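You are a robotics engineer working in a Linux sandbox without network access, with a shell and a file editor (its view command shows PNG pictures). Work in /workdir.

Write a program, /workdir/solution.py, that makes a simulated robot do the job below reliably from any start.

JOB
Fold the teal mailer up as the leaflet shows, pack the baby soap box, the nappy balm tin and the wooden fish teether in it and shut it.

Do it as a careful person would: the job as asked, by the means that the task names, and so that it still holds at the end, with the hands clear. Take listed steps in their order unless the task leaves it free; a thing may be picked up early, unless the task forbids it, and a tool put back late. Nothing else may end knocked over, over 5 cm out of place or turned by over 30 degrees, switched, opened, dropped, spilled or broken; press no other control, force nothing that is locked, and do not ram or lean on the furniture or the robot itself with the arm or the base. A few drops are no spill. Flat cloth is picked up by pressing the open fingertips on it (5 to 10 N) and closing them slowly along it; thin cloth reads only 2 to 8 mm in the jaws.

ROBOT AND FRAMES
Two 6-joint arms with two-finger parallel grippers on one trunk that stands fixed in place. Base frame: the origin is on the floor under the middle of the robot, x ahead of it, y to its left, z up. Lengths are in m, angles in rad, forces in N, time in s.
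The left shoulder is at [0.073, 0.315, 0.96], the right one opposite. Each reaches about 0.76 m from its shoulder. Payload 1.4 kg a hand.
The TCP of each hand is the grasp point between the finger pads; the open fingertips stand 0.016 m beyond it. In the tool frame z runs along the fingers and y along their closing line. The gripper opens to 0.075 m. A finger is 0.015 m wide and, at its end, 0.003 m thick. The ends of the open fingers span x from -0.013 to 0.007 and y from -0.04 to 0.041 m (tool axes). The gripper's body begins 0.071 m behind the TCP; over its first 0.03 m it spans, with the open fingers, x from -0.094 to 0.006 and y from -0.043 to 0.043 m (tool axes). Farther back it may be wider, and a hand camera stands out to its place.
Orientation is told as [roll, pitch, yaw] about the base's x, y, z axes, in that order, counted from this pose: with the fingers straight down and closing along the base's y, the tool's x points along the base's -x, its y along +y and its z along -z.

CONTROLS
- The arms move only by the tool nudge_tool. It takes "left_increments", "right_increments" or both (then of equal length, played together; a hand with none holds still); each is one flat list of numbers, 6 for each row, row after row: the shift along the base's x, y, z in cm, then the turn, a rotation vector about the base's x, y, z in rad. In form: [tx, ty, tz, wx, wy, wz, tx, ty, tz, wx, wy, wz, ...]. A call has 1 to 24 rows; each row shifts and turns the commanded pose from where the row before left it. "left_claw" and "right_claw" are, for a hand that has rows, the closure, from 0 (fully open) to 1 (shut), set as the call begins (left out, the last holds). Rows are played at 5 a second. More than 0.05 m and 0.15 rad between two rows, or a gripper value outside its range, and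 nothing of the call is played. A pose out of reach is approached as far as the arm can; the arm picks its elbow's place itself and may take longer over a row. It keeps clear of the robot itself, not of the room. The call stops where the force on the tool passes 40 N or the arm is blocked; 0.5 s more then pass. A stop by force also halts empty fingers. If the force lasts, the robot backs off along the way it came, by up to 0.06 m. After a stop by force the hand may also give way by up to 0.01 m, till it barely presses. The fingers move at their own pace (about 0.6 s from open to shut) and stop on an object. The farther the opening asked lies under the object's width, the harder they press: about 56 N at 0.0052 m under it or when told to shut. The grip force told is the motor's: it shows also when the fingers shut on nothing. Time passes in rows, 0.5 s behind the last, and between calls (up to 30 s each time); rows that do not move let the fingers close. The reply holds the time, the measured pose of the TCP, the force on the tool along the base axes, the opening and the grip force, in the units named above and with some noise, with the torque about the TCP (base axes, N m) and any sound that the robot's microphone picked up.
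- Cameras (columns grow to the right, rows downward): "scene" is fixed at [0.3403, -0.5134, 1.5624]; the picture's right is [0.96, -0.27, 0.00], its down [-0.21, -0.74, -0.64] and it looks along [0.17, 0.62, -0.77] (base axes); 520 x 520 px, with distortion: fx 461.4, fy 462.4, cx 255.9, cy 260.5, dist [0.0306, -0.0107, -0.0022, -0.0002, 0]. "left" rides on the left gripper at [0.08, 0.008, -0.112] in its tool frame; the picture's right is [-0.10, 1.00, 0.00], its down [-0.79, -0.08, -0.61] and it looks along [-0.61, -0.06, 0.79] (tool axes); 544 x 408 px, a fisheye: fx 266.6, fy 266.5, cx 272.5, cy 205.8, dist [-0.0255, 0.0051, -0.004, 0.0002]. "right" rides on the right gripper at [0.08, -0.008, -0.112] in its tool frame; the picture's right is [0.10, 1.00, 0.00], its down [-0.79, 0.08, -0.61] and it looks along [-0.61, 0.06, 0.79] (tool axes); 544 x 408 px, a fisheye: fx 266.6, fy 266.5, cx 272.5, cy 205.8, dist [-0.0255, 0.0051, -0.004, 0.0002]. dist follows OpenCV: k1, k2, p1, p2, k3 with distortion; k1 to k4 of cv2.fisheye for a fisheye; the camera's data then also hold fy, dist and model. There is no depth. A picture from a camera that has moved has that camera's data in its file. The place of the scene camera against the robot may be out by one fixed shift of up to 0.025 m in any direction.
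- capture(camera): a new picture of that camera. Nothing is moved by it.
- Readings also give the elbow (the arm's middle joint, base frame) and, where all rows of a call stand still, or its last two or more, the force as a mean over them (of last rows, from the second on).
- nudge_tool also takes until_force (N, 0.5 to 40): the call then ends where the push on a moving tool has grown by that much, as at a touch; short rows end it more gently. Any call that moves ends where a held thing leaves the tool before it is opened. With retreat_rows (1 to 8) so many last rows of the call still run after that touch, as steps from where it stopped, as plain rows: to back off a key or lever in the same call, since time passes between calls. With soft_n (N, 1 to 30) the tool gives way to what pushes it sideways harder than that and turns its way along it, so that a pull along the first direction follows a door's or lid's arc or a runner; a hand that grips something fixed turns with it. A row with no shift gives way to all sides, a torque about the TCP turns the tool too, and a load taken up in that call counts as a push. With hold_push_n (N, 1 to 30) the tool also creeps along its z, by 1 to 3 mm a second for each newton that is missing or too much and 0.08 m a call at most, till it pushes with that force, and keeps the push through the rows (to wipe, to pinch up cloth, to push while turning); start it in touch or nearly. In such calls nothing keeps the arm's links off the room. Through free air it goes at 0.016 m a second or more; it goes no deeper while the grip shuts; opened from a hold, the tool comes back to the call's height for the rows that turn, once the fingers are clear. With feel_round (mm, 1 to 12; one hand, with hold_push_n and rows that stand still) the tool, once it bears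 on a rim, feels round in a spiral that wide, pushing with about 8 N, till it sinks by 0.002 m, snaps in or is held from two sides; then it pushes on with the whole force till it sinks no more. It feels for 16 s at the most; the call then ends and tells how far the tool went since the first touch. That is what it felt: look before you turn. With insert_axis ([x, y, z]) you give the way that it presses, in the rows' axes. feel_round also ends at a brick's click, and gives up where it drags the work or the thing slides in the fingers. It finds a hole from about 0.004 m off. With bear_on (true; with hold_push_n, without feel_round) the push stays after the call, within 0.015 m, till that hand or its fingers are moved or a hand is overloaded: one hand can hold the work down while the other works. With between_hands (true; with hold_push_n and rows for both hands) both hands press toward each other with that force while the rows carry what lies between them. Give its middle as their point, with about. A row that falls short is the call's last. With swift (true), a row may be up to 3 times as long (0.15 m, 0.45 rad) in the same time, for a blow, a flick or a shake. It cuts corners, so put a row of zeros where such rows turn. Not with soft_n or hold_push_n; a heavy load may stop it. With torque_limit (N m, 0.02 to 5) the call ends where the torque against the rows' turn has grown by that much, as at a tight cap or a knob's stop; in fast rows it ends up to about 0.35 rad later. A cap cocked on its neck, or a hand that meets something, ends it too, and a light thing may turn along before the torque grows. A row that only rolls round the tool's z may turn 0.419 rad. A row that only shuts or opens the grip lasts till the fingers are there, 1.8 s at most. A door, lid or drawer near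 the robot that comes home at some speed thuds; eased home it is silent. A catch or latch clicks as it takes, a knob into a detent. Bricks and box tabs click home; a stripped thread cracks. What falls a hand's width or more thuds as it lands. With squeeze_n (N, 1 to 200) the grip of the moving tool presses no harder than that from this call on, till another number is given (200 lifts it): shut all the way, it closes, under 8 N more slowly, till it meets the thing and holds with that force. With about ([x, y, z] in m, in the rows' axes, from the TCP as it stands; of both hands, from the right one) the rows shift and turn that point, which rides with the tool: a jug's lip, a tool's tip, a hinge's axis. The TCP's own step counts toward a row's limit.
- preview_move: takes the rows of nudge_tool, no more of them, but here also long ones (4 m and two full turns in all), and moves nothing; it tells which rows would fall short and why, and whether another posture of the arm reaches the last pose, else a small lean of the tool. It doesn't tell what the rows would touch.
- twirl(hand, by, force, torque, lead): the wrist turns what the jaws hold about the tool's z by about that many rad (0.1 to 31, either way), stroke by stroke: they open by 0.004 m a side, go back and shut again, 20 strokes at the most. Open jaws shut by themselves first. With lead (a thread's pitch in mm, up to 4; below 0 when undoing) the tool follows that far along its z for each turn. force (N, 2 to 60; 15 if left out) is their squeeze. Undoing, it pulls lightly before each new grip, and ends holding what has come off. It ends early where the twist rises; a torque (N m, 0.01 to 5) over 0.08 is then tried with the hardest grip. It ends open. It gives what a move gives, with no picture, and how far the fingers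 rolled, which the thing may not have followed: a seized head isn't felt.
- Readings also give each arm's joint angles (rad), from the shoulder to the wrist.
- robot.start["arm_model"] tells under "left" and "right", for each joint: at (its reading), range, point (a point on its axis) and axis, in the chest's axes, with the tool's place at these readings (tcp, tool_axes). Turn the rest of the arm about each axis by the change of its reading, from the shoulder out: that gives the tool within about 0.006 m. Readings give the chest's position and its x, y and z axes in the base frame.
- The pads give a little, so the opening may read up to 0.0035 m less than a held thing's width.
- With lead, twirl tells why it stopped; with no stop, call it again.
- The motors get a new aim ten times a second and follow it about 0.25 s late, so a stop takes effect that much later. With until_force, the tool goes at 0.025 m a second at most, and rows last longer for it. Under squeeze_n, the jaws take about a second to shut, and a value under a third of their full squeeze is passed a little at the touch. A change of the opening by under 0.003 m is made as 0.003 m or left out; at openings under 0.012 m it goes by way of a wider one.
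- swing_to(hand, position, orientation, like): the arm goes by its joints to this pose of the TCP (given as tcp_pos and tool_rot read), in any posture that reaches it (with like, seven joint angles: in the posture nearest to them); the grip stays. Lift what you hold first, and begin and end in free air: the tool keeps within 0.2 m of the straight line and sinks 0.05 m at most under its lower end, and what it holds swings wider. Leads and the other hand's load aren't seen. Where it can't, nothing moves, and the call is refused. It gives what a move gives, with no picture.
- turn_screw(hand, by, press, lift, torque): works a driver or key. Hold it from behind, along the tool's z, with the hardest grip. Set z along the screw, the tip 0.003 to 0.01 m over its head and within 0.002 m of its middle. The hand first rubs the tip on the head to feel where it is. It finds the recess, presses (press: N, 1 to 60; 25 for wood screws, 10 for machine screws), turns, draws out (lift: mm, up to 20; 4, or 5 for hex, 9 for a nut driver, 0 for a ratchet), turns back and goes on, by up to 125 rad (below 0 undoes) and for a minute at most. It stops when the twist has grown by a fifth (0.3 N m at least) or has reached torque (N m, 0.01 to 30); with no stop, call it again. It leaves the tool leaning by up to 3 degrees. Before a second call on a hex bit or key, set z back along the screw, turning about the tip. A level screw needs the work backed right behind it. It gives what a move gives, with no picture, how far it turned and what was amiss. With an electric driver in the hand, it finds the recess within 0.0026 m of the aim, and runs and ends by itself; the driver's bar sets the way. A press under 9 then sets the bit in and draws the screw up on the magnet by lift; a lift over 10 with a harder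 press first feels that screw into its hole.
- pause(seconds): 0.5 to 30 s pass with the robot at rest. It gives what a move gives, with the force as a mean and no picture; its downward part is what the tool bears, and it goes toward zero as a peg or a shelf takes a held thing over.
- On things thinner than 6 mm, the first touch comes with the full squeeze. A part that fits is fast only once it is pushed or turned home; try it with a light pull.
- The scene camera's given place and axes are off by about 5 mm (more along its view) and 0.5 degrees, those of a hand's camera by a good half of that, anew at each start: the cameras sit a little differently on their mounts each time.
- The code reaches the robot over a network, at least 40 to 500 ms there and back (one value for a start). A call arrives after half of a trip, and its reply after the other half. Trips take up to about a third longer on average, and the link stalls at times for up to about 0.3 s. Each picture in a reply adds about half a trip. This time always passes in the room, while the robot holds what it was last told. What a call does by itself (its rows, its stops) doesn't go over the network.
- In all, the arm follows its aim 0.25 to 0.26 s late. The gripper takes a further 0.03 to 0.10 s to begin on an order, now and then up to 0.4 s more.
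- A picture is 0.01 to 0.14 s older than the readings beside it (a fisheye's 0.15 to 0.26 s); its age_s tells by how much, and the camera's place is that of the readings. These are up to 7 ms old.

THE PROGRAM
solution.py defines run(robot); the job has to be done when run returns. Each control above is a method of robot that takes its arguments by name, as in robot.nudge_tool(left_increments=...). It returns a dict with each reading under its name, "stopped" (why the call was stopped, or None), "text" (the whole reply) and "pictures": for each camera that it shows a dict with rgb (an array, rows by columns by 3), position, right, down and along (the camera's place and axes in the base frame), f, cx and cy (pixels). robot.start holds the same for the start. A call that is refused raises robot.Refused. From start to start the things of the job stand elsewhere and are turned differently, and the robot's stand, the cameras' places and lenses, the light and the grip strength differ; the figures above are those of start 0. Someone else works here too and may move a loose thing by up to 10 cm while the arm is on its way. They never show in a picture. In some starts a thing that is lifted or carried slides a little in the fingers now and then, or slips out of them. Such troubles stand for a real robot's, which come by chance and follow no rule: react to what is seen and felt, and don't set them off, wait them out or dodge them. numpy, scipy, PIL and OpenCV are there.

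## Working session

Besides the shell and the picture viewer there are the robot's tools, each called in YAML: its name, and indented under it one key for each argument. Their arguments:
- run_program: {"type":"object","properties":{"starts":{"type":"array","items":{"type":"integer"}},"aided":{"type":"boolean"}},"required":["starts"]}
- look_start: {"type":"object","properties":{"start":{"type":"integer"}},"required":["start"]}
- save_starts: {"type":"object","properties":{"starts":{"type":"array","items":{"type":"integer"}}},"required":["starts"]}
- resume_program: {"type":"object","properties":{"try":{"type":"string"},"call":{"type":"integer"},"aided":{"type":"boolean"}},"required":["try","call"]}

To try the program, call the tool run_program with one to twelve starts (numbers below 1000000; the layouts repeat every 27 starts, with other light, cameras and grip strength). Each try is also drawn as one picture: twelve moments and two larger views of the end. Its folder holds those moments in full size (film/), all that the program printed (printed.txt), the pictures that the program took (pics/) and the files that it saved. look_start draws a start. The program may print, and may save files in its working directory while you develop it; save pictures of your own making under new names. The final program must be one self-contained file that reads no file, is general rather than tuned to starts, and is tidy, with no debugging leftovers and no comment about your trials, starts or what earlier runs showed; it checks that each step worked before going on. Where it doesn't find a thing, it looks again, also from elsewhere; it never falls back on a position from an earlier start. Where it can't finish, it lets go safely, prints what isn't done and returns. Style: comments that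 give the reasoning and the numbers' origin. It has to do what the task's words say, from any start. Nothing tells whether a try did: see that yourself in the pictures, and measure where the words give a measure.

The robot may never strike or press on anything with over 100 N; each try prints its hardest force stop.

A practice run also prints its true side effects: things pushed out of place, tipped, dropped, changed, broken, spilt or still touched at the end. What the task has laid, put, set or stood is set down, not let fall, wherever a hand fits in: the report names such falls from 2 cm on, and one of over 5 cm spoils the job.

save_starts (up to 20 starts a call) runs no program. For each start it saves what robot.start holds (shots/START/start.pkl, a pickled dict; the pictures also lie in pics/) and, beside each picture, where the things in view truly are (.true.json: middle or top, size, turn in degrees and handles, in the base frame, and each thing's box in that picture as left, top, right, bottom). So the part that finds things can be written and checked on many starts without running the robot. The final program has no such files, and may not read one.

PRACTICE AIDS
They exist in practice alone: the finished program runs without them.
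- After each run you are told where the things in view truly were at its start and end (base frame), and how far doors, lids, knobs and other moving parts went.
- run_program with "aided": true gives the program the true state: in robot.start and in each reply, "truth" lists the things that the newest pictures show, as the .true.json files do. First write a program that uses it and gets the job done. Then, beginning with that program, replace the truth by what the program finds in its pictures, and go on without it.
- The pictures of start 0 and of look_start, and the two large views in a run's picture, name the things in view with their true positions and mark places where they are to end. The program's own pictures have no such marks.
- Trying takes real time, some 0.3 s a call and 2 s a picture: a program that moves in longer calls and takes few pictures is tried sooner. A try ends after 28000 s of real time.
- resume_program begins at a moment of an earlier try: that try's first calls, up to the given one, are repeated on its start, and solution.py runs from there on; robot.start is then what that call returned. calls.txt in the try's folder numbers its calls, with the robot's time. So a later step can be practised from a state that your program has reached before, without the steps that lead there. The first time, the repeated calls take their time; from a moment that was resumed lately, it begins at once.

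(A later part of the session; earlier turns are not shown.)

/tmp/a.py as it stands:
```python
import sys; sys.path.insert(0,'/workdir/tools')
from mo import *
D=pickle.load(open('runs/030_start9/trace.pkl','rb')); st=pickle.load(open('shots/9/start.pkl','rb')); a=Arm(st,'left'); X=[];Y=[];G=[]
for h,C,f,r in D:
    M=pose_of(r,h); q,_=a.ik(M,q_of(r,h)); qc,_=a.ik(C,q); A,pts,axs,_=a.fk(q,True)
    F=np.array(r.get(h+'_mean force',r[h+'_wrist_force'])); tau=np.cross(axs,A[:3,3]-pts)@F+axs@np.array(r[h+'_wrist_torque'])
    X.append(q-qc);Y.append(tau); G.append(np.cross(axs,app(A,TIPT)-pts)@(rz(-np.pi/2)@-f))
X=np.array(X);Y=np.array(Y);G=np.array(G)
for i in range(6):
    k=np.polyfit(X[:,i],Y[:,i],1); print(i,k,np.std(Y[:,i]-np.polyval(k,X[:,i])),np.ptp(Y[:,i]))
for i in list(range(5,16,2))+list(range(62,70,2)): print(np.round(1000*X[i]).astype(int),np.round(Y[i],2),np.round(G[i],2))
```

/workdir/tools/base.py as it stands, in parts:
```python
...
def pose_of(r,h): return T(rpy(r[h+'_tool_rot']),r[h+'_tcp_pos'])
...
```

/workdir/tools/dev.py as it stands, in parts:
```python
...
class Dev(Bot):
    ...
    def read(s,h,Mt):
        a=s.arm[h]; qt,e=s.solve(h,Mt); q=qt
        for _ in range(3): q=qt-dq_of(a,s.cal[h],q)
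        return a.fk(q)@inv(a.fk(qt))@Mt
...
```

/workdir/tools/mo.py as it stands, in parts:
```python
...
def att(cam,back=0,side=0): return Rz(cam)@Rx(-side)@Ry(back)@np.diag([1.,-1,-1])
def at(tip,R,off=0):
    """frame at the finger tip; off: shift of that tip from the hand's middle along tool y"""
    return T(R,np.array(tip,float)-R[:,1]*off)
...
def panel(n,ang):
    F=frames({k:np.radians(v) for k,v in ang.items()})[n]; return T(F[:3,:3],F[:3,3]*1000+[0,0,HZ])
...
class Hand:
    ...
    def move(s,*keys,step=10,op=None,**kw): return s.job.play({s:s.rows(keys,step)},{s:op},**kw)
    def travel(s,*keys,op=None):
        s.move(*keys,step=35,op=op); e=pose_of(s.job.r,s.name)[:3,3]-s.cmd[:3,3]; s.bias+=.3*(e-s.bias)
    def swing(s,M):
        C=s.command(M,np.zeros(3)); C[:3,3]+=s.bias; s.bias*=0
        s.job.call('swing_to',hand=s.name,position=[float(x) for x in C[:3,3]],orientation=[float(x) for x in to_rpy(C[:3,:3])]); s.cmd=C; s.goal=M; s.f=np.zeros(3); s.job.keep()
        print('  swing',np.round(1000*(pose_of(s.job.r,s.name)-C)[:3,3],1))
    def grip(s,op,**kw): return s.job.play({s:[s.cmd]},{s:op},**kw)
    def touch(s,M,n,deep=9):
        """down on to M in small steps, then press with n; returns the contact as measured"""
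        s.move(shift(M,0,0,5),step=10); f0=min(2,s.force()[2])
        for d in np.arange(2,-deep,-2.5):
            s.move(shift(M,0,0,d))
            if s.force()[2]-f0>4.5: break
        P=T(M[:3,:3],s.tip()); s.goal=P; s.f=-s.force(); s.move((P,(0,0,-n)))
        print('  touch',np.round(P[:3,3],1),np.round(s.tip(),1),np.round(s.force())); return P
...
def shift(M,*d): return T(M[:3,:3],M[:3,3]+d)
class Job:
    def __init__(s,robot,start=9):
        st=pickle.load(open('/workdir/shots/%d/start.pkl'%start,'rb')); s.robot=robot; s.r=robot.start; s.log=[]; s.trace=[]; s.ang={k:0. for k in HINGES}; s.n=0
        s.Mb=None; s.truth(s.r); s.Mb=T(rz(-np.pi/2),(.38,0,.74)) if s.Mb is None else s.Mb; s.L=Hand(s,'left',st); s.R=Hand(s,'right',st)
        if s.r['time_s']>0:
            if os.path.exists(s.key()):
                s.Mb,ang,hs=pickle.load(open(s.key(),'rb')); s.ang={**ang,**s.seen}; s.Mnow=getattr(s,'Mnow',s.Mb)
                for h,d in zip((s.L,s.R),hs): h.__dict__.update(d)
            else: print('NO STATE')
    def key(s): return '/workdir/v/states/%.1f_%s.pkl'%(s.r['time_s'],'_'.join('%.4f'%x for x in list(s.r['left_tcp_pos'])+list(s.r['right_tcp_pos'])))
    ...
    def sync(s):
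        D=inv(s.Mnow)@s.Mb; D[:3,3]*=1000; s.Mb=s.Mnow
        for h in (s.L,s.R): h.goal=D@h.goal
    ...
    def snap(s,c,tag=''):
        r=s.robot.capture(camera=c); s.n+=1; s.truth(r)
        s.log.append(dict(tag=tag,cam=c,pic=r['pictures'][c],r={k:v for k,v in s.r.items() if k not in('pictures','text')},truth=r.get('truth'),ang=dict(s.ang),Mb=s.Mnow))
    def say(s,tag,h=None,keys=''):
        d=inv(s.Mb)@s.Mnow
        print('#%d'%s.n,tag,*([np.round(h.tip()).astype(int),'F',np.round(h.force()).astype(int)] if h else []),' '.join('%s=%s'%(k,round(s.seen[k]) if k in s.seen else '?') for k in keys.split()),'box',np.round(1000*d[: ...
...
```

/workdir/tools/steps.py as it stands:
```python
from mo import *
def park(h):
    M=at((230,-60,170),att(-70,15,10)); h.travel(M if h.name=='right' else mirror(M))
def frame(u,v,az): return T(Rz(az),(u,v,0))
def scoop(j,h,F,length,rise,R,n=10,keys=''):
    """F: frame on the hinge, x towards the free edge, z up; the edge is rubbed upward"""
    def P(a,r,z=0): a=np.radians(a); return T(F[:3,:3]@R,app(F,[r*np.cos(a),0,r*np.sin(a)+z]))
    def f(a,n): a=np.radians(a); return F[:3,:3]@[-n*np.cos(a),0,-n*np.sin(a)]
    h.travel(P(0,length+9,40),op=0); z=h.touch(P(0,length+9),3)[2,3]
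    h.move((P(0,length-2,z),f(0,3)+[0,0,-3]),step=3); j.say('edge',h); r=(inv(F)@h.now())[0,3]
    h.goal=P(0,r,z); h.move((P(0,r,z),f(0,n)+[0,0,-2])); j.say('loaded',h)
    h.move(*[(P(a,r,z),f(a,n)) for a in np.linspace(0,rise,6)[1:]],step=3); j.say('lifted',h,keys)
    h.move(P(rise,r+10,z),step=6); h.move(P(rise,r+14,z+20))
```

```bash
cd /workdir; cat >> /tmp/a.py <<'E'
print()
for i in range(6):
    A=np.c_[X,np.ones(len(X))]; k=np.linalg.lstsq(A,Y[:,i],rcond=None)[0]; print(i,np.round(k,1),np.std(Y[:,i]-A@k).round(2))
for i in range(len(D)):
    if i<24: 
        h,C,f,r=D[i]; M=pose_of(r,h); print(f,np.round(1000*X[i]).astype(int),np.round(Y[i],1),np.round(1000*(M-C)[:3,3]),r['left_wrist_force'],r.get('left_mean force'))
E
python /tmp/a.py | tail -31
```

```text
0 [181.6  58.1 -15.3  -9.2   1.7  21.9   1.1] 0.61
1 [-23.1 296.4 144.2   0.9  20.   44.2   1.3] 0.79
2 [-14.5 137.   94.    8.2   2.6  -5.    0.6] 0.69
3 [-5.6 -6.5 13.4 13.1  6.  14.2  0.1] 0.28
4 [-2.9  2.4  2.5 -0.2 10.8 -6.6 -0. ] 0.14
5 [-4.4  2.  -2.9 -0.3  0.2 10.5  0.1] 0.06
[0. 0. 0.] [  0 -13  17 -22   0   4] [ 0.3  0.   1.   0.7 -0.2  0.1] [ 1. -1.  4.] [-4.2, 1.9, 1.1] None
[0. 0. 0.] [-2 -7  7 -7 -2  2] [ 0.  -0.3 -0.   0.1 -0.   0. ] [1. 1. 2.] [-0.6, 0.2, 0.8] None
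[0. 0. 0.] [-3 -9 10 -8 -3  1] [-0.1 -0.2 -0.1 -0.   0.   0. ] [1. 1. 3.] [0.1, 0.1, 0.5] None
[0. 0. 0.] [-3 -7  8 -6 -2  0] [ 0.1 -0.5 -0.4 -0.1 -0.  -0. ] [1. 1. 2.] [0.2, -0.3, 0.9] None
[0. 0. 0.] [-3 -9 10 -8 -3  2] [ 0.5 -0.7  0.2  0.4 -0.3  0.1] [1. 1. 3.] [-2.8, 0.7, 2.4] None
[0. 0. 0.] [ -4 -10   6  -4 -11  -1] [ 0.3 -2.8 -0.3  0.6 -0.5  0.3] [1. 0. 5.] [-5.5, 2.7, 7.6] None
[ 0.  0. -5.] [ -3 -17  -2 -50 -30  -1] [-0.4 -4.9 -2.3 -0.4 -0.3  0. ] [12. -9. 16.] [-1.9, 2.1, 10.0] None
[ 0.  0. -8.] [ -4 -27  -2 -79 -43  -2] [-2.1 -9.7 -5.3 -1.4 -0.3 -0. ] [ 19. -14.  24.] [0.4, 4.0, 18.6] None
[ 0.  0. -8.] [ -4 -28  -2 -79 -43  -2] [-1.4 -9.5 -5.2 -1.4 -0.5 -0. ] [ 18. -14.  24.] [-0.6, 3.4, 17.4] [-0.15, 3.1, 18.02]
[  0.   0. -11.] [  -4  -38   -5 -100  -52   -1] [ -1.3 -11.6  -6.2  -1.6  -0.7   0. ] [ 25. -20.  32.] [-1.3, 3.5, 22.5] None
[  0.   0. -11.] [  -3  -38   -5 -100  -52   -1] [ -1.3 -11.3  -5.4  -1.   -0.8   0.1] [ 25. -20.  32.] [-4.4, 6.0, 23.3] [-3.63, 5.02, 22.94]
[  0.   0. -14.] [  -5  -43   -6 -118  -66    1] [ -1.3 -14.2  -7.4  -1.8  -1.    0.1] [ 29. -24.  36.] [-2.3, 4.2, 27.9] None
[  0.   0. -14.] [  -6  -44   -3 -121  -68    0] [ -1.6 -13.8  -7.2  -1.8  -0.9   0.1] [ 29. -23.  36.] [-2.4, 4.8, 26.9] [-1.82, 4.53, 27.12]
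[  3.   0. -14.] [-12 -38 -15 -88 -40  -5] [ -3.9 -13.   -5.8  -0.9  -0.3   0. ] [ 29. -15.  33.] [-3.5, 10.6, 27.0] None
[  3.   0. -14.] [-12 -38 -16 -87 -40  -5] [ -3.2 -13.2  -6.2  -1.1  -0.5   0. ] [ 30. -15.  33.] [-3.6, 8.8, 27.0] [-2.96, 8.82, 27.09]
[ -3.   0. -14.] [  -4  -37  -14 -133 -103    5] [ -0.2 -13.9  -7.5  -1.9  -1.3   0.1] [ 30. -31.  38.] [-2.1, 1.7, 27.0] None
[ -3.   0. -14.] [  -4  -36  -17 -130 -105    4] [ -0.2 -13.9  -7.5  -2.   -1.4   0.1] [ 30. -31.  38.] [-1.4, 1.7, 26.9] [-1.87, 1.53, 26.75]
[  0.   3. -14.] [ -4 -38  -8 -78 -97  16] [ -0.9 -13.8  -6.6  -1.3  -1.2   0.2] [ 17. -24.  33.] [-4.5, 4.6, 28.0] None
[  0.   3. -14.] [ -4 -40  -7 -78 -98  17] [ -0.7 -13.6  -6.6  -1.4  -1.3   0.2] [ 17. -24.  34.] [-4.5, 4.4, 27.4] [-4.28, 4.29, 27.49]
[  0.  -3. -14.] [ -11  -42  -10 -160  -53  -15] [ -3.4 -14.5  -8.2  -2.4  -0.5  -0.1] [ 42. -24.  38.] [2.0, 6.0, 27.3] None
[  0.  -3. -14.] [ -11  -42   -9 -161  -53  -16] [ -3.2 -14.1  -8.   -2.4  -0.5  -0.1] [ 42. -24.  38.] [2.2, 5.3, 26.6] [2.04, 5.5, 26.58]
[  0.   0. -14.] [  -6  -43   -4 -122  -72    2] [ -2.4 -13.7  -7.   -1.7  -0.7   0. ] [ 29. -24.  36.] [-1.6, 6.0, 27.1] None
[  0.   0. -14.] [  -7  -41   -6 -119  -74    1] [ -2.1 -14.1  -7.3  -1.8  -0.9   0. ] [ 29. -24.  36.] [-2.2, 5.1, 26.8] [-1.5, 5.43, 27.59]
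[ 0.  0. -8.] [ -9 -27   1 -85 -58   2] [-1.6 -8.3 -4.  -0.8 -0.5  0. ] [ 18. -14.  24.] [-2.0, 4.7, 16.8] None
```

```bash
cd /workdir; head -9 /tmp/a.py > /tmp/b.py; cat >> /tmp/b.py <<'E'
grp=np.cumsum([1 if np.linalg.norm(D[i][2])==0 and (i==0 or np.linalg.norm(D[i-1][2])>0) else 0 for i in range(len(D))])
for g in range(1,5):
    m=grp==g; fr=m&(np.abs(G).sum(1)==0)&(np.abs(Y[:,1])<1); ld=m&(np.abs(G).sum(1)>0)
    x=X[ld]-X[fr].mean(0); y=Y[ld]; print(np.round(1000*X[fr].mean(0)),np.round((y*y).sum(0)/(x*y).sum(0),1),np.round(np.abs(y).mean(0),2))
E
python /tmp/b.py
```

```text
  File "/tmp/b.py", line 10
    grp=np.cumsum([1 if np.linalg.norm(D[i][2])==0 and (i==0 or np.linalg.norm(D[i-1][2])>0) else 0 for i in range(len(D))])
    ^^^
IndentationError: expected an indented block after 'for' statement on line 9
```

```bash
cd /workdir; sed -i '9d' /tmp/b.py; python /tmp/b.py
```

```text
[ -2.  -9.  10. -10.  -2.   2.] [421.5 446.1 366.   16.1  12.9  19.8] [ 1.71 12.06  6.18  1.47  0.75  0.08]
[ -3.  -1.   6. -10.  -9.  -5.] [264.1 319.1 334.3  14.3  17.2  38. ] [0.45 6.79 3.45 1.43 0.44 0.09]
[-2. -9.  6. -5.  0. -4.] [246.6 425.8 399.8  29.8  13.9  11.9] [1.48 7.28 3.74 0.42 1.25 0.35]
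[  1. -11.  10. -10.  -2.  -6.] [659.5 473.  283.7  18.8  18.5  15.9] [0.45 9.65 4.89 0.41 0.19 0.06]
```

```bash
cd /workdir; sed -i 's/^FLEX=/KP=np.array([300,400,350,16,15,11.]); FLEX=/' tools/mo.py
cat > solution.py <<'E'
import sys; sys.path.insert(0,'/workdir/tools')
from steps import *
@guarded
def run(j,L,R):
    j.snap('scene'); j.sync(); R.swing(at((230,-20,150),att(-70,15,10))); L.swing(at((0,60,60),att(230,25)))
    H=at((10,165,4),att(200,40)); L.travel(shift(H,0,0,30)); L.touch(H,20)
    scoop(j,R,frame(92.3,172,0),48.7,42,att(-90,17,12),keys='wR'); j.snap('right','wing'); j.say('wing',R,'wR B lid')
    L.move(shift(H,0,0,30)); H=at((-62,-28,4),att(212,35)); L.travel(shift(H,0,0,30)); L.touch(H,22); j.snap('scene','hold'); j.sync(); j.snap('left','hold')
    j.say('held',L,'wR B lid'); R.grip(0)
E

```

```text
(no output)
```

resume_program:
  try: "029_start9"
  call: 8
  aided: true

```text
start 9: the program ran to its end; ended at 57 s after 34 calls; force stops 0; side effects: gift mailer is still touched; picture: runs/031_start9/film.png
truly, at the start (base frame, m): teal mailer middle [0.333, 0.003, 0.741], turned -91.0 degrees; baby soap box middle [0.469, 0.451, 0.749], turned 64.0 degrees; teal mailer inside top [0.337, 0.003, 0.743], turned -91.0 degrees; nappy balm tin middle [0.491, 0.267, 0.749], turned -99.0 degrees; wooden fish teether middle [0.286, -0.413, 0.749], turned 152.0 degrees; teal mailer right outer wall middle [0.33, -0.13, 0.741], turned to -0.0 degrees (shut 90.0, open 0.0); teal mailer right wall top middle [0.329, -0.162, 0.741], turned to 0.0 degrees (shut 90.0, open 0.0); teal mailer right front ear middle [0.249, -0.119, 0.741], turned to -0.0 degrees (shut 90.0, open 0.0); teal mailer right back ear middle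 [0.412, -0.123, 0.741], turned to 0.0 degrees (shut 90.0, open 0.0); teal mailer right inner wall middle [0.329, -0.194, 0.741], turned to 0.0 degrees (shut 90.0, open 0.0); teal mailer front wall middle [0.25, 0.005, 0.741], turned to 0.0 degrees (shut 90.0, open 0.0); teal mailer back wall middle [0.416, 0.001, 0.741], turned to -0.0 degrees (shut 90.0, open 0.0); teal mailer left wall top middle [0.337, 0.167, 0.741], turned to 0.0 degrees (shut 90.0, open 0.0); teal mailer left outer wall middle [0.336, 0.135, 0.741], turned to -0.0 degrees (shut 90.0, open 0.0); teal mailer left front ear middle [0.254, 0.128, 0.741], turned to -0.0 degrees (shut 90.0, open 0.0); teal mailer left inner wall middle [0.338, 0.199, 0.741], turned to 0.0 degrees (shut 90.0, open 0.0)
truly, at the end (base frame, m): teal mailer middle [0.376, 0.001, 0.741], turned -90.0 degrees; baby soap box middle [0.469, 0.451, 0.749], turned 64.0 degrees; teal mailer inside top [0.38, 0.001, 0.743], turned -90.0 degrees; nappy balm tin middle [0.491, 0.267, 0.749], turned -99.0 degrees; wooden fish teether middle [0.286, -0.413, 0.749], turned 152.0 degrees; teal mailer left outer wall middle [0.375, 0.134, 0.741], turned to 0.0 degrees (shut 90.0, open 0.0); teal mailer left front ear middle [0.294, 0.125, 0.742], turned to 0.0 degrees (shut 90.0, open 0.0); teal mailer right lid wing middle [0.541, -0.111, 0.744], turned to 7.8 degrees (shut 90.0, open 0.0); teal mailer front wall middle [0.293, 0.001, 0.742], turned to 0.1 degrees (shut 90.0, open 0.0); teal mailer left wall top middle [0.375, 0.166, 0.742], turned to 0.0 degrees (shut 90.0, open 0.0); teal mailer right back ear middle [0.458, -0.122, 0.742], turned to 0.1 degrees (shut 90.0, open 0.0); teal mailer left back ear middle [0.457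, 0.125, 0.742], turned to 0.1 degrees (shut 90.0, open 0.0); teal mailer left inner wall middle [0.375, 0.198, 0.742], turned to 0.0 degrees (shut 90.0, open 0.0); teal mailer back wall middle [0.459, 0.001, 0.742], turned to -0.0 degrees (shut 90.0, open 0.0); teal mailer lid middle [0.54, 0.002, 0.742], turned to 0.0 degrees (shut 90.0, open 0.0); teal mailer tuck flap middle [0.618, 0.002, 0.742], turned to 0.1 degrees (shut 90.0, open 0.0)
truly, parts that move: teal mailer right outer wall turns from 90 (shut) to 0 (open) degrees: -0 at the start, -0 to -0 on the way, -0 at the end; teal mailer right wall top turns from 90 (shut) to 0 (open) degrees: 0 at the start, 0 to 0 on the way, 0 at the end; teal mailer right front ear turns from 90 (shut) to 0 (open) degrees: -0 at the start, -0 to -0 on the way, 0 at the end; teal mailer right back ear turns from 90 (shut) to 0 (open) degrees: 0 at the start, 0 to 0.1 on the way, 0.1 at the end; teal mailer right inner wall turns from 90 (shut) to 0 (open) degrees: 0 at the start, 0 to 0 on the way, 0 at the end; teal mailer front wall turns from 90 (shut) to 0 (open) degrees: 0 at the start, 0 to 0.1 on the way, 0.1 at the end; teal mailer back wall turns from 90 (shut) to 0 (open) degrees: -0 at the start, -0 to -0 on the way, -0 at the end; teal mailer left wall top turns from 90 (shut) to 0 (open) degrees: 0 at the start, 0 to 0 on the way, 0 at the end
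NO STATE
  swing [-1.3  0.1 -0.3]
  swing [ 0.4 -0.9  1.3]
  touch [ 12.2 166.4   3.5] [ 12.6 167.3   4.5] [-0. -1. 21.]
  touch [150.4 170.4  -2.9] [149.7 174.1  -0.6] [-1.  3.  4.]
#20 edge [144 168  -3] F [ 5 -5  5]  box [2 2] 0
#21 loaded [143 169  -3] F [10 -3  2]  box [2 2] 0
#22 lifted [112 164  29] F [ 1 -3  0] wR=8 box [2 2] 0
#25 wing [140 171  59] F [-1 -2 -2] wR=8 B=0 lid=0 box [2 2] 0
  touch [-61.2 -26.9   6.6] [-62.7 -28.5   5.6] [-0.  0. 21.]
#33 held [-63 -27   6] F [ 0  0 21] wR=8 B=0 lid=0 box [0 0] 0
calls 34 {'wR': 8}
```

```bash
cd /workdir; cat >> tools/steps.py <<'E'
def polar(F,a,r,R,y=0): a=np.radians(a); return T(F[:3,:3]@R,app(F,[r*np.cos(a),y,r*np.sin(a)]))
E
cat > solution.py <<'E'
import sys; sys.path.insert(0,'/workdir/tools')
from steps import *
@guarded
def run(j,L,R):
    F=frame(92.3,172,0); A=att(-90,17,45)
    R.travel(polar(F,30,70,A)); P=R.touch(polar(F,0,57,A),2); F[2,3]=P[2,3]
    R.move((polar(F,0,44,A),(0,0,-1)),step=4); j.say('under',R,'wR')
    R.move(*[polar(F,a,r,A) for a,r in ((15,41),(30,39),(50,37),(75,36),(98,36))],step=5); j.say('top',R,'wR')
    R.move(*[polar(F,a,r,A) for a,r in ((70,36),(40,38),(35,70))],step=8); j.snap('right','wing'); j.say('wing',R,'wR')
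    L.move(shift(L.goal,0,0,30)); H=at((-62,-28,4),att(212,35)); L.travel(shift(H,0,0,30)); L.touch(H,22); j.snap('scene','hold'); j.sync(); j.snap('left','hold')
    w=j.ang['wR']
    def G(B,lid,w,back,d=22): return panel('wR',dict(B=B,lid=lid,wR=w))@at((92.3+d,168,0),att(-90,back,90))
    R.travel(G(0,0,w,17,65),op=20); j.snap('right','fork'); R.move(G(0,0,w,17),step=6); j.say('fork',R,'wR'); R.grip(7); j.snap('right','forked')
    for k in ((15,0,w,14),(30,0,42,7),(50,0,38,-7),(70,0,32,-20),(90,0,25,-30)):
        R.move(G(*k),step=8); j.say('up%d'%k[0],R,'B lid wR')
    j.snap('right','up'); j.snap('scene','up'); R.grip(0); print(j.r['right_opening'],j.r['right_finger_force'])
    for k in ((110,-15,10,-30),(135,-40,0,-30),(150,-55,-5,-30),(160,-65,-10,-30)):
        R.move(G(*k),step=6); j.say('over%d'%k[0],R,'B lid wR')
    j.snap('right','over'); j.snap('scene','over'); j.snap('left','over')
    R.move(G(135,-50,-5,-30),G(110,-38,0,-30),step=8); R.grip(30); j.say('open',R,'B lid wR'); R.move(G(100,-35,0,-20,75)); j.snap('scene','end'); j.snap('right','end'); j.say('end',R,'B lid wR wL tuck'); R.grip(0)
E

```

```text
(no output)
```

resume_program:
  try: "031_start9"
  call: 32
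  aided: true

```text
start 9: the program ran to its end; ended at 71 s after 18 calls; force stops 1, the hardest at 47 N; side effects: gift mailer back is still touched; picture: runs/032_start9/film.png
truly, at the start (base frame, m): teal mailer middle [0.333, 0.003, 0.741], turned -91.0 degrees; baby soap box middle [0.469, 0.451, 0.749], turned 64.0 degrees; teal mailer inside top [0.337, 0.003, 0.743], turned -91.0 degrees; nappy balm tin middle [0.491, 0.267, 0.749], turned -99.0 degrees; wooden fish teether middle [0.286, -0.413, 0.749], turned 152.0 degrees; teal mailer right outer wall middle [0.33, -0.13, 0.741], turned to -0.0 degrees (shut 90.0, open 0.0); teal mailer right wall top middle [0.329, -0.162, 0.741], turned to 0.0 degrees (shut 90.0, open 0.0); teal mailer right front ear middle [0.249, -0.119, 0.741], turned to -0.0 degrees (shut 90.0, open 0.0); teal mailer right back ear middle [0.412, -0.123, 0.741], turned to 0.0 degrees (shut 90.0, open 0.0); teal mailer right inner wall middle [0.329, -0.194, 0.741], turned to 0.0 degrees (shut 90.0, open 0.0); teal mailer front wall middle [0.25, 0.005, 0.741], turned to 0.0 degrees (shut 90.0, open 0.0); teal mailer back wall middle [0.416, 0.001, 0.741], turned to -0.0 degrees (shut 90.0, open 0.0); teal mailer left wall top middle [0.337, 0.167, 0.741], turned to 0.0 degrees (shut 90.0, open 0.0); teal mailer left outer wall middle [0.336, 0.135, 0.741], turned to -0.0 degrees (shut 90.0, open 0.0); teal mailer left front ear middle [0.254, 0.128, 0.741], turned to -0.0 degrees (shut 90.0, open 0.0); teal mailer left inner wall middle [0.338, 0.199, 0.741], turned to 0.0 degrees (shut 90.0, open 0.0)
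truly, at the end (base frame, m): teal mailer middle [0.26, 0.026, 0.742], turned -77.0 degrees; baby soap box middle [0.469, 0.451, 0.749], turned 64.0 degrees; teal mailer inside top [0.264, 0.027, 0.743], turned -77.0 degrees; nappy balm tin middle [0.491, 0.267, 0.749], turned -99.0 degrees; wooden fish teether middle [0.286, -0.413, 0.749], turned 152.0 degrees; teal mailer back wall middle [0.341, 0.045, 0.741], turned to 0.0 degrees (shut 90.0, open 0.0); teal mailer left back ear middle [0.311, 0.165, 0.742], turned to 0.3 degrees (shut 90.0, open 0.0); teal mailer lid middle [0.42, 0.064, 0.742], turned to 0.0 degrees (shut 90.0, open 0.0); teal mailer left lid wing middle [0.395, 0.174, 0.742], turned to 0.2 degrees (shut 90.0, open 0.0); teal mailer left outer wall middle [0.23, 0.155, 0.742], turned to 0.0 degrees (shut 90.0, open 0.0); teal mailer left wall top middle [0.222, 0.186, 0.742], turned to 0.0 degrees (shut 90.0, open 0.0); teal mailer right lid wing middle [0.446, -0.04, 0.756], turned to 44.0 degrees (shut 90.0, open 0.0); teal mailer left inner wall middle [0.215, 0.217, 0.742], turned to 0.0 degrees (shut 90.0, open 0.0); teal mailer tuck flap middle [0.496, 0.082, 0.742], turned to 0.1 degrees (shut 90.0, open 0.0); teal mailer front wall middle [0.18, 0.007, 0.742], turned to 0.1 degrees (shut 90.0, open 0.0); teal mailer right back ear middle [0.368, -0.076, 0.742], turned to 0.3 degrees (shut 90.0, open 0.0)
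truly, parts that move: teal mailer right outer wall turns from 90 (shut) to 0 (open) degrees: -0 at the start, -0 to -0 on the way, 0 at the end; teal mailer right wall top turns from 90 (shut) to 0 (open) degrees: 0 at the start, 0 to 0 on the way, 0 at the end; teal mailer right front ear turns from 90 (shut) to 0 (open) degrees: -0 at the start, -0 to -0 on the way, 0 at the end; teal mailer right back ear turns from 90 (shut) to 0 (open) degrees: 0 at the start, 0 to 0.3 on the way, 0.3 at the end; teal mailer right inner wall turns from 90 (shut) to 0 (open) degrees: 0 at the start, 0 to 0 on the way, 0 at the end; teal mailer front wall turns from 90 (shut) to 0 (open) degrees: 0 at the start, 0 to 0.1 on the way, 0.1 at the end; teal mailer back wall turns from 90 (shut) to 0 (open) degrees: -0 at the start, -0 to -0 on the way, 0 at the end; teal mailer left wall top turns from 90 (shut) to 0 (open) degrees: 0 at the start, 0 to 0 on the way, 0 at the end
NO STATE
  touch [150.4 172.6  -2.5] [151.  174.6  -1.5] [1. 5. 0.]
#9 under [138 172  -3] F [1 1 1] wR=8 box [0 0] 0
#10 top [ 93 170  29] F [ 3 -3  0] wR=91 box [0 0] 0
#12 wing [150 172  36] F [-1  1 -1] wR=45 box [0 0] 0
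  ! ['stopped in row 3 (left hand): the force on the tool passed its limit at 47 N (the readings are from after the stop); the commanded pose is now the measured one']
ABORT at [('solution.py', 10)]
calls 18 {'wR': 44}
```

```bash
cd /workdir; sed -n '28,36p' runs/031_start9/calls.txt | tr '\n' ';'; sed -n '28,36p' runs/032_start9/calls.txt | tr '\n' ';'; ls v/states | grep -E '^(4[0-9])\.' 
```

```text
28 38.9 s nudge_tool;29 40.1 s nudge_tool;30 43.9 s nudge_tool;31 45.0 s nudge_tool;32 46.4 s nudge_tool;33 46.6 s capture;34 48.3 s nudge_tool;35 50.2 s nudge_tool;36 51.7 s nudge_tool;28 38.9 s nudge_tool;29 40.1 s nudge_tool;30 43.9 s nudge_tool;31 45.0 s nudge_tool;32 46.4 s nudge_tool;33 48.1 s nudge_tool;34 49.7 s nudge_tool;35 50.6 s nudge_tool;36 51.6 s nudge_tool;40.1_0.5336_-0.0045_0.7565_0.5470_-0.1387_0.7616.pkl
40.7_0.5291_-0.0040_0.7501_0.2674_-0.2251_0.9261.pkl
41.7_0.5313_-0.0038_0.7530_0.2674_-0.2251_0.9261.pkl
43.0_0.5313_-0.0039_0.7530_0.2675_-0.2251_0.9261.pkl
43.9_0.5335_-0.0046_0.7566_0.5420_-0.1122_0.7930.pkl
44.2_0.5363_-0.0059_0.7611_0.2675_-0.2251_0.9261.pkl
45.0_0.5335_-0.0046_0.7566_0.5479_-0.1357_0.8004.pkl
45.5_0.5364_-0.0059_0.7613_0.2675_-0.2250_0.9261.pkl
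46.4_0.5335_-0.0046_0.7566_0.5483_-0.1391_0.8230.pkl
47.3_0.5376_-0.0059_0.7967_0.2675_-0.2250_0.9261.pkl
48.1_0.5334_-0.0044_0.7566_0.5511_-0.1695_0.7994.pkl
48.3_0.5378_-0.0056_0.7930_0.5488_-0.1391_0.8238.pkl
49.3_0.3390_0.0652_0.7905_0.2675_-0.2250_0.9261.pkl
49.7_0.5334_-0.0044_0.7566_0.5501_-0.1642_0.7691.pkl
```

```bash
cd /workdir; python - <<'E'
s=open('tools/mo.py').read()
s=s.replace("""            if os.path.exists(s.key()):
                s.Mb,ang,hs=pickle.load(open(s.key(),'rb'));""","""            me=np.r_[s.r['time_s']/2000,s.r['left_tcp_pos'],s.r['right_tcp_pos']]
            d,f=min((np.linalg.norm(np.array([float(x) for x in f[:-4].split('_')])/[2000,1,1,1,1,1,1]-me),f) for f in os.listdir('/workdir/v/states')); print('state',f,round(d,4),s.r['time_s'])
            if d<.003:
                s.Mb,ang,hs=pickle.load(open('/workdir/v/states/'+f,'rb'));""")
open('tools/mo.py','w').write(s)
E
rm v/states/48.1_* v/states/49.7_*
```

```text
(no output)
```

resume_program:
  try: "031_start9"
  call: 32
  aided: true

```text
start 9: the program ran to its end; ended at 103 s after 46 calls; force stops 0; side effects: gift mailer is still touched; picture: runs/033_start9/film.png
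truly, at the start (base frame, m): teal mailer middle [0.333, 0.003, 0.741], turned -91.0 degrees; baby soap box middle [0.469, 0.451, 0.749], turned 64.0 degrees; teal mailer inside top [0.337, 0.003, 0.743], turned -91.0 degrees; nappy balm tin middle [0.491, 0.267, 0.749], turned -99.0 degrees; wooden fish teether middle [0.286, -0.413, 0.749], turned 152.0 degrees; teal mailer right outer wall middle [0.33, -0.13, 0.741], turned to -0.0 degrees (shut 90.0, open 0.0); teal mailer right wall top middle [0.329, -0.162, 0.741], turned to 0.0 degrees (shut 90.0, open 0.0); teal mailer right front ear middle [0.249, -0.119, 0.741], turned to -0.0 degrees (shut 90.0, open 0.0); teal mailer right back ear middle [0.412, -0.123, 0.741], turned to 0.0 degrees (shut 90.0, open 0.0); teal mailer right inner wall middle [0.329, -0.194, 0.741], turned to 0.0 degrees (shut 90.0, open 0.0); teal mailer front wall middle [0.25, 0.005, 0.741], turned to 0.0 degrees (shut 90.0, open 0.0); teal mailer back wall middle [0.416, 0.001, 0.741], turned to -0.0 degrees (shut 90.0, open 0.0); teal mailer left wall top middle [0.337, 0.167, 0.741], turned to 0.0 degrees (shut 90.0, open 0.0); teal mailer left outer wall middle [0.336, 0.135, 0.741], turned to -0.0 degrees (shut 90.0, open 0.0); teal mailer left front ear middle [0.254, 0.128, 0.741], turned to -0.0 degrees (shut 90.0, open 0.0); teal mailer left inner wall middle [0.338, 0.199, 0.741], turned to 0.0 degrees (shut 90.0, open 0.0)
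truly, at the end (base frame, m): teal mailer middle [0.376, 0.001, 0.741], turned -90.0 degrees; baby soap box middle [0.469, 0.451, 0.749], turned 64.0 degrees; teal mailer inside top [0.38, 0.001, 0.743], turned -90.0 degrees; nappy balm tin middle [0.491, 0.267, 0.749], turned -99.0 degrees; wooden fish teether middle [0.286, -0.413, 0.749], turned 152.0 degrees; teal mailer left outer wall middle [0.375, 0.134, 0.742], turned to 0.0 degrees (shut 90.0, open 0.0); teal mailer left front ear middle [0.293, 0.124, 0.742], turned to 0.0 degrees (shut 90.0, open 0.0); teal mailer front wall middle [0.293, 0.001, 0.742], turned to 0.1 degrees (shut 90.0, open 0.0); teal mailer left wall top middle [0.375, 0.166, 0.742], turned to -0.0 degrees (shut 90.0, open 0.0); teal mailer left back ear middle [0.457, 0.125, 0.742], turned to 0.1 degrees (shut 90.0, open 0.0); teal mailer left inner wall middle [0.374, 0.198, 0.742], turned to -0.0 degrees (shut 90.0, open 0.0); teal mailer right back ear middle [0.458, -0.122, 0.742], turned to 0.1 degrees (shut 90.0, open 0.0); teal mailer back wall middle [0.459, 0.002, 0.742], turned to -0.0 degrees (shut 90.0, open 0.0); teal mailer right inner wall middle [0.377, -0.195, 0.742], turned to -0.0 degrees (shut 90.0, open 0.0); teal mailer right wall top middle [0.376, -0.164, 0.742], turned to 0.0 degrees (shut 90.0, open 0.0); teal mailer right outer wall middle [0.376, -0.131, 0.742], turned to 0.0 degrees (shut 90.0, open 0.0)
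truly, parts that move: teal mailer right outer wall turns from 90 (shut) to 0 (open) degrees: -0 at the start, -0 to -0 on the way, 0 at the end; teal mailer right wall top turns from 90 (shut) to 0 (open) degrees: 0 at the start, 0 to 0 on the way, 0 at the end; teal mailer right front ear turns from 90 (shut) to 0 (open) degrees: -0 at the start, -0 to -0 on the way, 0 at the end; teal mailer right back ear turns from 90 (shut) to 0 (open) degrees: 0 at the start, 0 to 0.1 on the way, 0.1 at the end; teal mailer right inner wall turns from 90 (shut) to 0 (open) degrees: 0 at the start, 0 to 0 on the way, -0 at the end; teal mailer front wall turns from 90 (shut) to 0 (open) degrees: 0 at the start, 0 to 0.1 on the way, 0.1 at the end; teal mailer back wall turns from 90 (shut) to 0 (open) degrees: -0 at the start, -0 to 2.8 on the way, -0 at the end; teal mailer left wall top turns from 90 (shut) to 0 (open) degrees: 0 at the start, 0 to 0 on the way, -0 at the end
state 46.4_0.5335_-0.0046_0.7566_0.5483_-0.1391_0.8230.pkl 0.0004 46.4
  touch [149.1 172.4  -1.1] [149.7 172.8  -1.6] [1. 4. 0.]
#9 under [140 170  -2] F [ 3 -4  3] wR=8 box [2 2] 0
#10 top [ 92 170  30] F [ 3 -2  0] wR=96 box [2 2] 0
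#12 wing [150 171  38] F [ 0  4 -2] wR=48 box [2 2] 0
  touch [-60.1 -27.9   6.3] [-62.  -28.8   5.2] [ 3.  2. 14.]
#23 fork [107 167  20] F [ 1 -3  2] wR=48 box [0 0] 0
#26 up15 [109 158  45] F [ 0  4 -3] B=3 lid=1 wR=63 box [0 0] 0
#27 up30 [107 144  70] F [-1  3 -1] B=0 lid=0 wR=48 box [0 0] 0
#28 up50 [109 116  96] F [0 1 0] B=0 lid=? wR=48 box [0 0] 0
#29 up70 [110  83 113] F [ 0  3 -1] B=0 lid=? wR=48 box [0 0] 0
#30 up90 [112  43 116] F [0 4 0] B=0 lid=? wR=? box [0 0] 0
0.0 41.8
#34 over110 [114  26 112] F [-1 -2  1] B=0 lid=? wR=? box [0 0] 0
#35 over135 [114   9  99] F [ 1 -2  1] B=0 lid=? wR=? box [0 0] 0
#36 over150 [114   1  87] F [1 0 1] B=? lid=? wR=? box [0 0] 0
#37 over160 [114  -2  77] F [-1 -2  1] B=? lid=? wR=? box [0 0] 0
#42 open [114  51 110] F [-1 -4  0] B=0 lid=? wR=? box [0 0] 0
#45 end [167  66 109] F [-1 -4  1] B=0 lid=? wR=? wL=? tuck=? box [0 0] 0
calls 46 {'wR': 48}
```

```bash
cd /workdir; sed -n '52,58p' runs/033_start9/calls.txt | tr '\n' ';'; cat > solution.py <<'E'
import sys; sys.path.insert(0,'/workdir/tools')
from steps import *
@guarded
def run(j,L,R):
    w=j.ang['wR']
    def G(B,lid,w,back,d=22): return panel('wR',dict(B=B,lid=lid,wR=w))@at((92.3+d+12,168,0),att(-90,back,90))@T(p=(0,0,12))
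    R.move(G(0,0,w,17)); R.grip(0,squeeze_n=12); j.say('pinch',R,'wR'); print(j.r['right_opening'],j.r['right_finger_force']); j.snap('right','forked')
    for k in ((15,0,42,17),(30,0,36,12),(50,0,32,-3),(70,0,28,-20),(90,0,25,-30)):
        R.move(G(*k),step=8); j.say('up%d'%k[0],R,'B lid wR')
    j.snap('right','up'); j.snap('scene','up'); R.grip(0,squeeze_n=200); print(j.r['right_opening'],j.r['right_finger_force'])
    for k in ((110,-15,10,-30),(135,-40,0,-30),(150,-55,-5,-30),(160,-65,-10,-30)):
        R.move(G(*k),step=6); j.snap('scene','over'); j.say('over%d'%k[0],R,'B lid wR')
    j.snap('right','over'); j.snap('left','over')
    R.move(G(135,-50,-5,-30),G(110,-38,0,-30),step=8); R.grip(30); j.say('open',R,'B lid wR'); R.move(G(100,-35,0,-20,75)); j.snap('scene','end'); j.snap('right','end'); j.say('end',R,'B lid wR wL tuck'); R.grip(0)
E

```

```text
52 73.0 s capture;53 74.1 s nudge_tool;54 74.3 s capture;55 76.8 s nudge_tool;56 78.0 s nudge_tool;57 78.2 s capture;58 79.9 s nudge_tool;
```

resume_program:
  try: "033_start9"
  call: 55
  aided: true

```text
start 9: the program ran to its end; ended at 103 s after 26 calls; force stops 1, the hardest at 40 N; side effects: gift mailer is still touched; gift mailer right dust is still touched; picture: runs/034_start9/film.png
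truly, at the start (base frame, m): teal mailer middle [0.333, 0.003, 0.741], turned -91.0 degrees; baby soap box middle [0.469, 0.451, 0.749], turned 64.0 degrees; teal mailer inside top [0.337, 0.003, 0.743], turned -91.0 degrees; nappy balm tin middle [0.491, 0.267, 0.749], turned -99.0 degrees; wooden fish teether middle [0.286, -0.413, 0.749], turned 152.0 degrees; teal mailer right outer wall middle [0.33, -0.13, 0.741], turned to -0.0 degrees (shut 90.0, open 0.0); teal mailer right wall top middle [0.329, -0.162, 0.741], turned to 0.0 degrees (shut 90.0, open 0.0); teal mailer right front ear middle [0.249, -0.119, 0.741], turned to -0.0 degrees (shut 90.0, open 0.0); teal mailer right back ear middle [0.412, -0.123, 0.741], turned to 0.0 degrees (shut 90.0, open 0.0); teal mailer right inner wall middle [0.329, -0.194, 0.741], turned to 0.0 degrees (shut 90.0, open 0.0); teal mailer front wall middle [0.25, 0.005, 0.741], turned to 0.0 degrees (shut 90.0, open 0.0); teal mailer back wall middle [0.416, 0.001, 0.741], turned to -0.0 degrees (shut 90.0, open 0.0); teal mailer left wall top middle [0.337, 0.167, 0.741], turned to 0.0 degrees (shut 90.0, open 0.0); teal mailer left outer wall middle [0.336, 0.135, 0.741], turned to -0.0 degrees (shut 90.0, open 0.0); teal mailer left front ear middle [0.254, 0.128, 0.741], turned to -0.0 degrees (shut 90.0, open 0.0); teal mailer left inner wall middle [0.338, 0.199, 0.741], turned to 0.0 degrees (shut 90.0, open 0.0)
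truly, at the end (base frame, m): teal mailer middle [0.359, 0.004, 0.741], turned -97.0 degrees; baby soap box middle [0.469, 0.451, 0.749], turned 64.0 degrees; teal mailer inside top [0.363, 0.004, 0.743], turned -97.0 degrees; nappy balm tin middle [0.491, 0.267, 0.749], turned -99.0 degrees; wooden fish teether middle [0.286, -0.413, 0.749], turned 152.0 degrees; teal mailer right lid wing middle [0.443, -0.119, 0.843], turned to 17.1 degrees (shut 90.0, open 0.0); teal mailer left outer wall middle [0.375, 0.136, 0.742], turned to 0.6 degrees (shut 90.0, open 0.0); teal mailer left front ear middle [0.293, 0.137, 0.743], turned to 1.3 degrees (shut 90.0, open 0.0); teal mailer front wall middle [0.276, 0.014, 0.742], turned to 1.1 degrees (shut 90.0, open 0.0); teal mailer right back ear middle [0.41, -0.127, 0.766], turned to 0.1 degrees (shut 90.0, open 0.0); teal mailer left wall top middle [0.379, 0.168, 0.742], turned to 0.0 degrees (shut 90.0, open 0.0); teal mailer left back ear middle [0.44, 0.119, 0.766], turned to 0.1 degrees (shut 90.0, open 0.0); teal mailer back wall middle [0.425, -0.004, 0.768], turned to 63.2 degrees (shut 90.0, open 0.0); teal mailer lid middle [0.462, -0.009, 0.84], turned to -0.3 degrees (shut 90.0, open 0.0); teal mailer left inner wall middle [0.382, 0.199, 0.742], turned to 0.0 degrees (shut 90.0, open 0.0); teal mailer right outer wall middle [0.343, -0.128, 0.742], turned to 0.2 degrees (shut 90.0, open 0.0)
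truly, parts that move: teal mailer right outer wall turns from 90 (shut) to 0 (open) degrees: -0 at the start, -0 to 0.2 on the way, 0.2 at the end; teal mailer right wall top turns from 90 (shut) to 0 (open) degrees: 0 at the start, 0 to 0 on the way, 0 at the end; teal mailer right front ear turns from 90 (shut) to 0 (open) degrees: -0 at the start, -0 to -0 on the way, -0 at the end; teal mailer right back ear turns from 90 (shut) to 0 (open) degrees: 0 at the start, 0 to 0.1 on the way, 0.1 at the end; teal mailer right inner wall turns from 90 (shut) to 0 (open) degrees: 0 at the start, 0 to 0 on the way, 0 at the end; teal mailer front wall turns from 90 (shut) to 0 (open) degrees: 0 at the start, 0 to 1.2 on the way, 1.1 at the end; teal mailer back wall turns from 90 (shut) to 0 (open) degrees: -0 at the start, -0 to 108.2 on the way, 63.2 at the end; teal mailer left wall top turns from 90 (shut) to 0 (open) degrees: 0 at the start, 0 to 0 on the way, 0 at the end
state 76.8_0.3336_0.0696_0.7599_0.5418_-0.1164_0.7828.pkl 0.0004 76.8
#2 pinch [108 173  19] F [ 0 -4  1] wR=48 box [-1  0] 0
0.0028 8.8
#4 up15 [112 167  42] F [ 0  5 -4] B=9 lid=5 wR=44 box [0 0] 0
#5 up30 [115 152  63] F [-1  3 -4] B=18 lid=8 wR=39 box [ 0 -2] -1
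#6 up50 [117 125  91] F [ 1  5 -3] B=36 lid=10 wR=36 box [ 0 -2] -1
#7 up70 [116  88 108] F [ 1  5 -2] B=59 lid=10 wR=32 box [-1  0] 0
#8 up90 [118  52 112] F [4 4 2] B=78 lid=? wR=29 box [-1  0] 0
0.0028 9.8
#13 over110 [121  39 110] F [ 4 -2  4] B=88 lid=? wR=15 box [-1  0] 1
#15 over135 [118  37 108] F [ 9  0 13] B=92 lid=? wR=6 box [-1  0] 1
#17 over150 [113  34 102] F [10  4 17] B=101 lid=? wR=2 box [-1  0] 1
  ! ['the left forearm leant on something, up to 4 N']
#19 over160 [109  29  95] F [ 9  4 17] B=108 lid=? wR=-3 box [-1  0] 0
  ! ['the left forearm leant on something, up to 5 N']
  ! ['stopped in row 1 (left hand): the force on the tool passed its limit at 40 N (the readings are from after the stop); the commanded pose is now the measured one']
ABORT at [('solution.py', 14)]
calls 26 {'F': 1, 'B': 63, 'wR': 17, 'eFL': 1}
```

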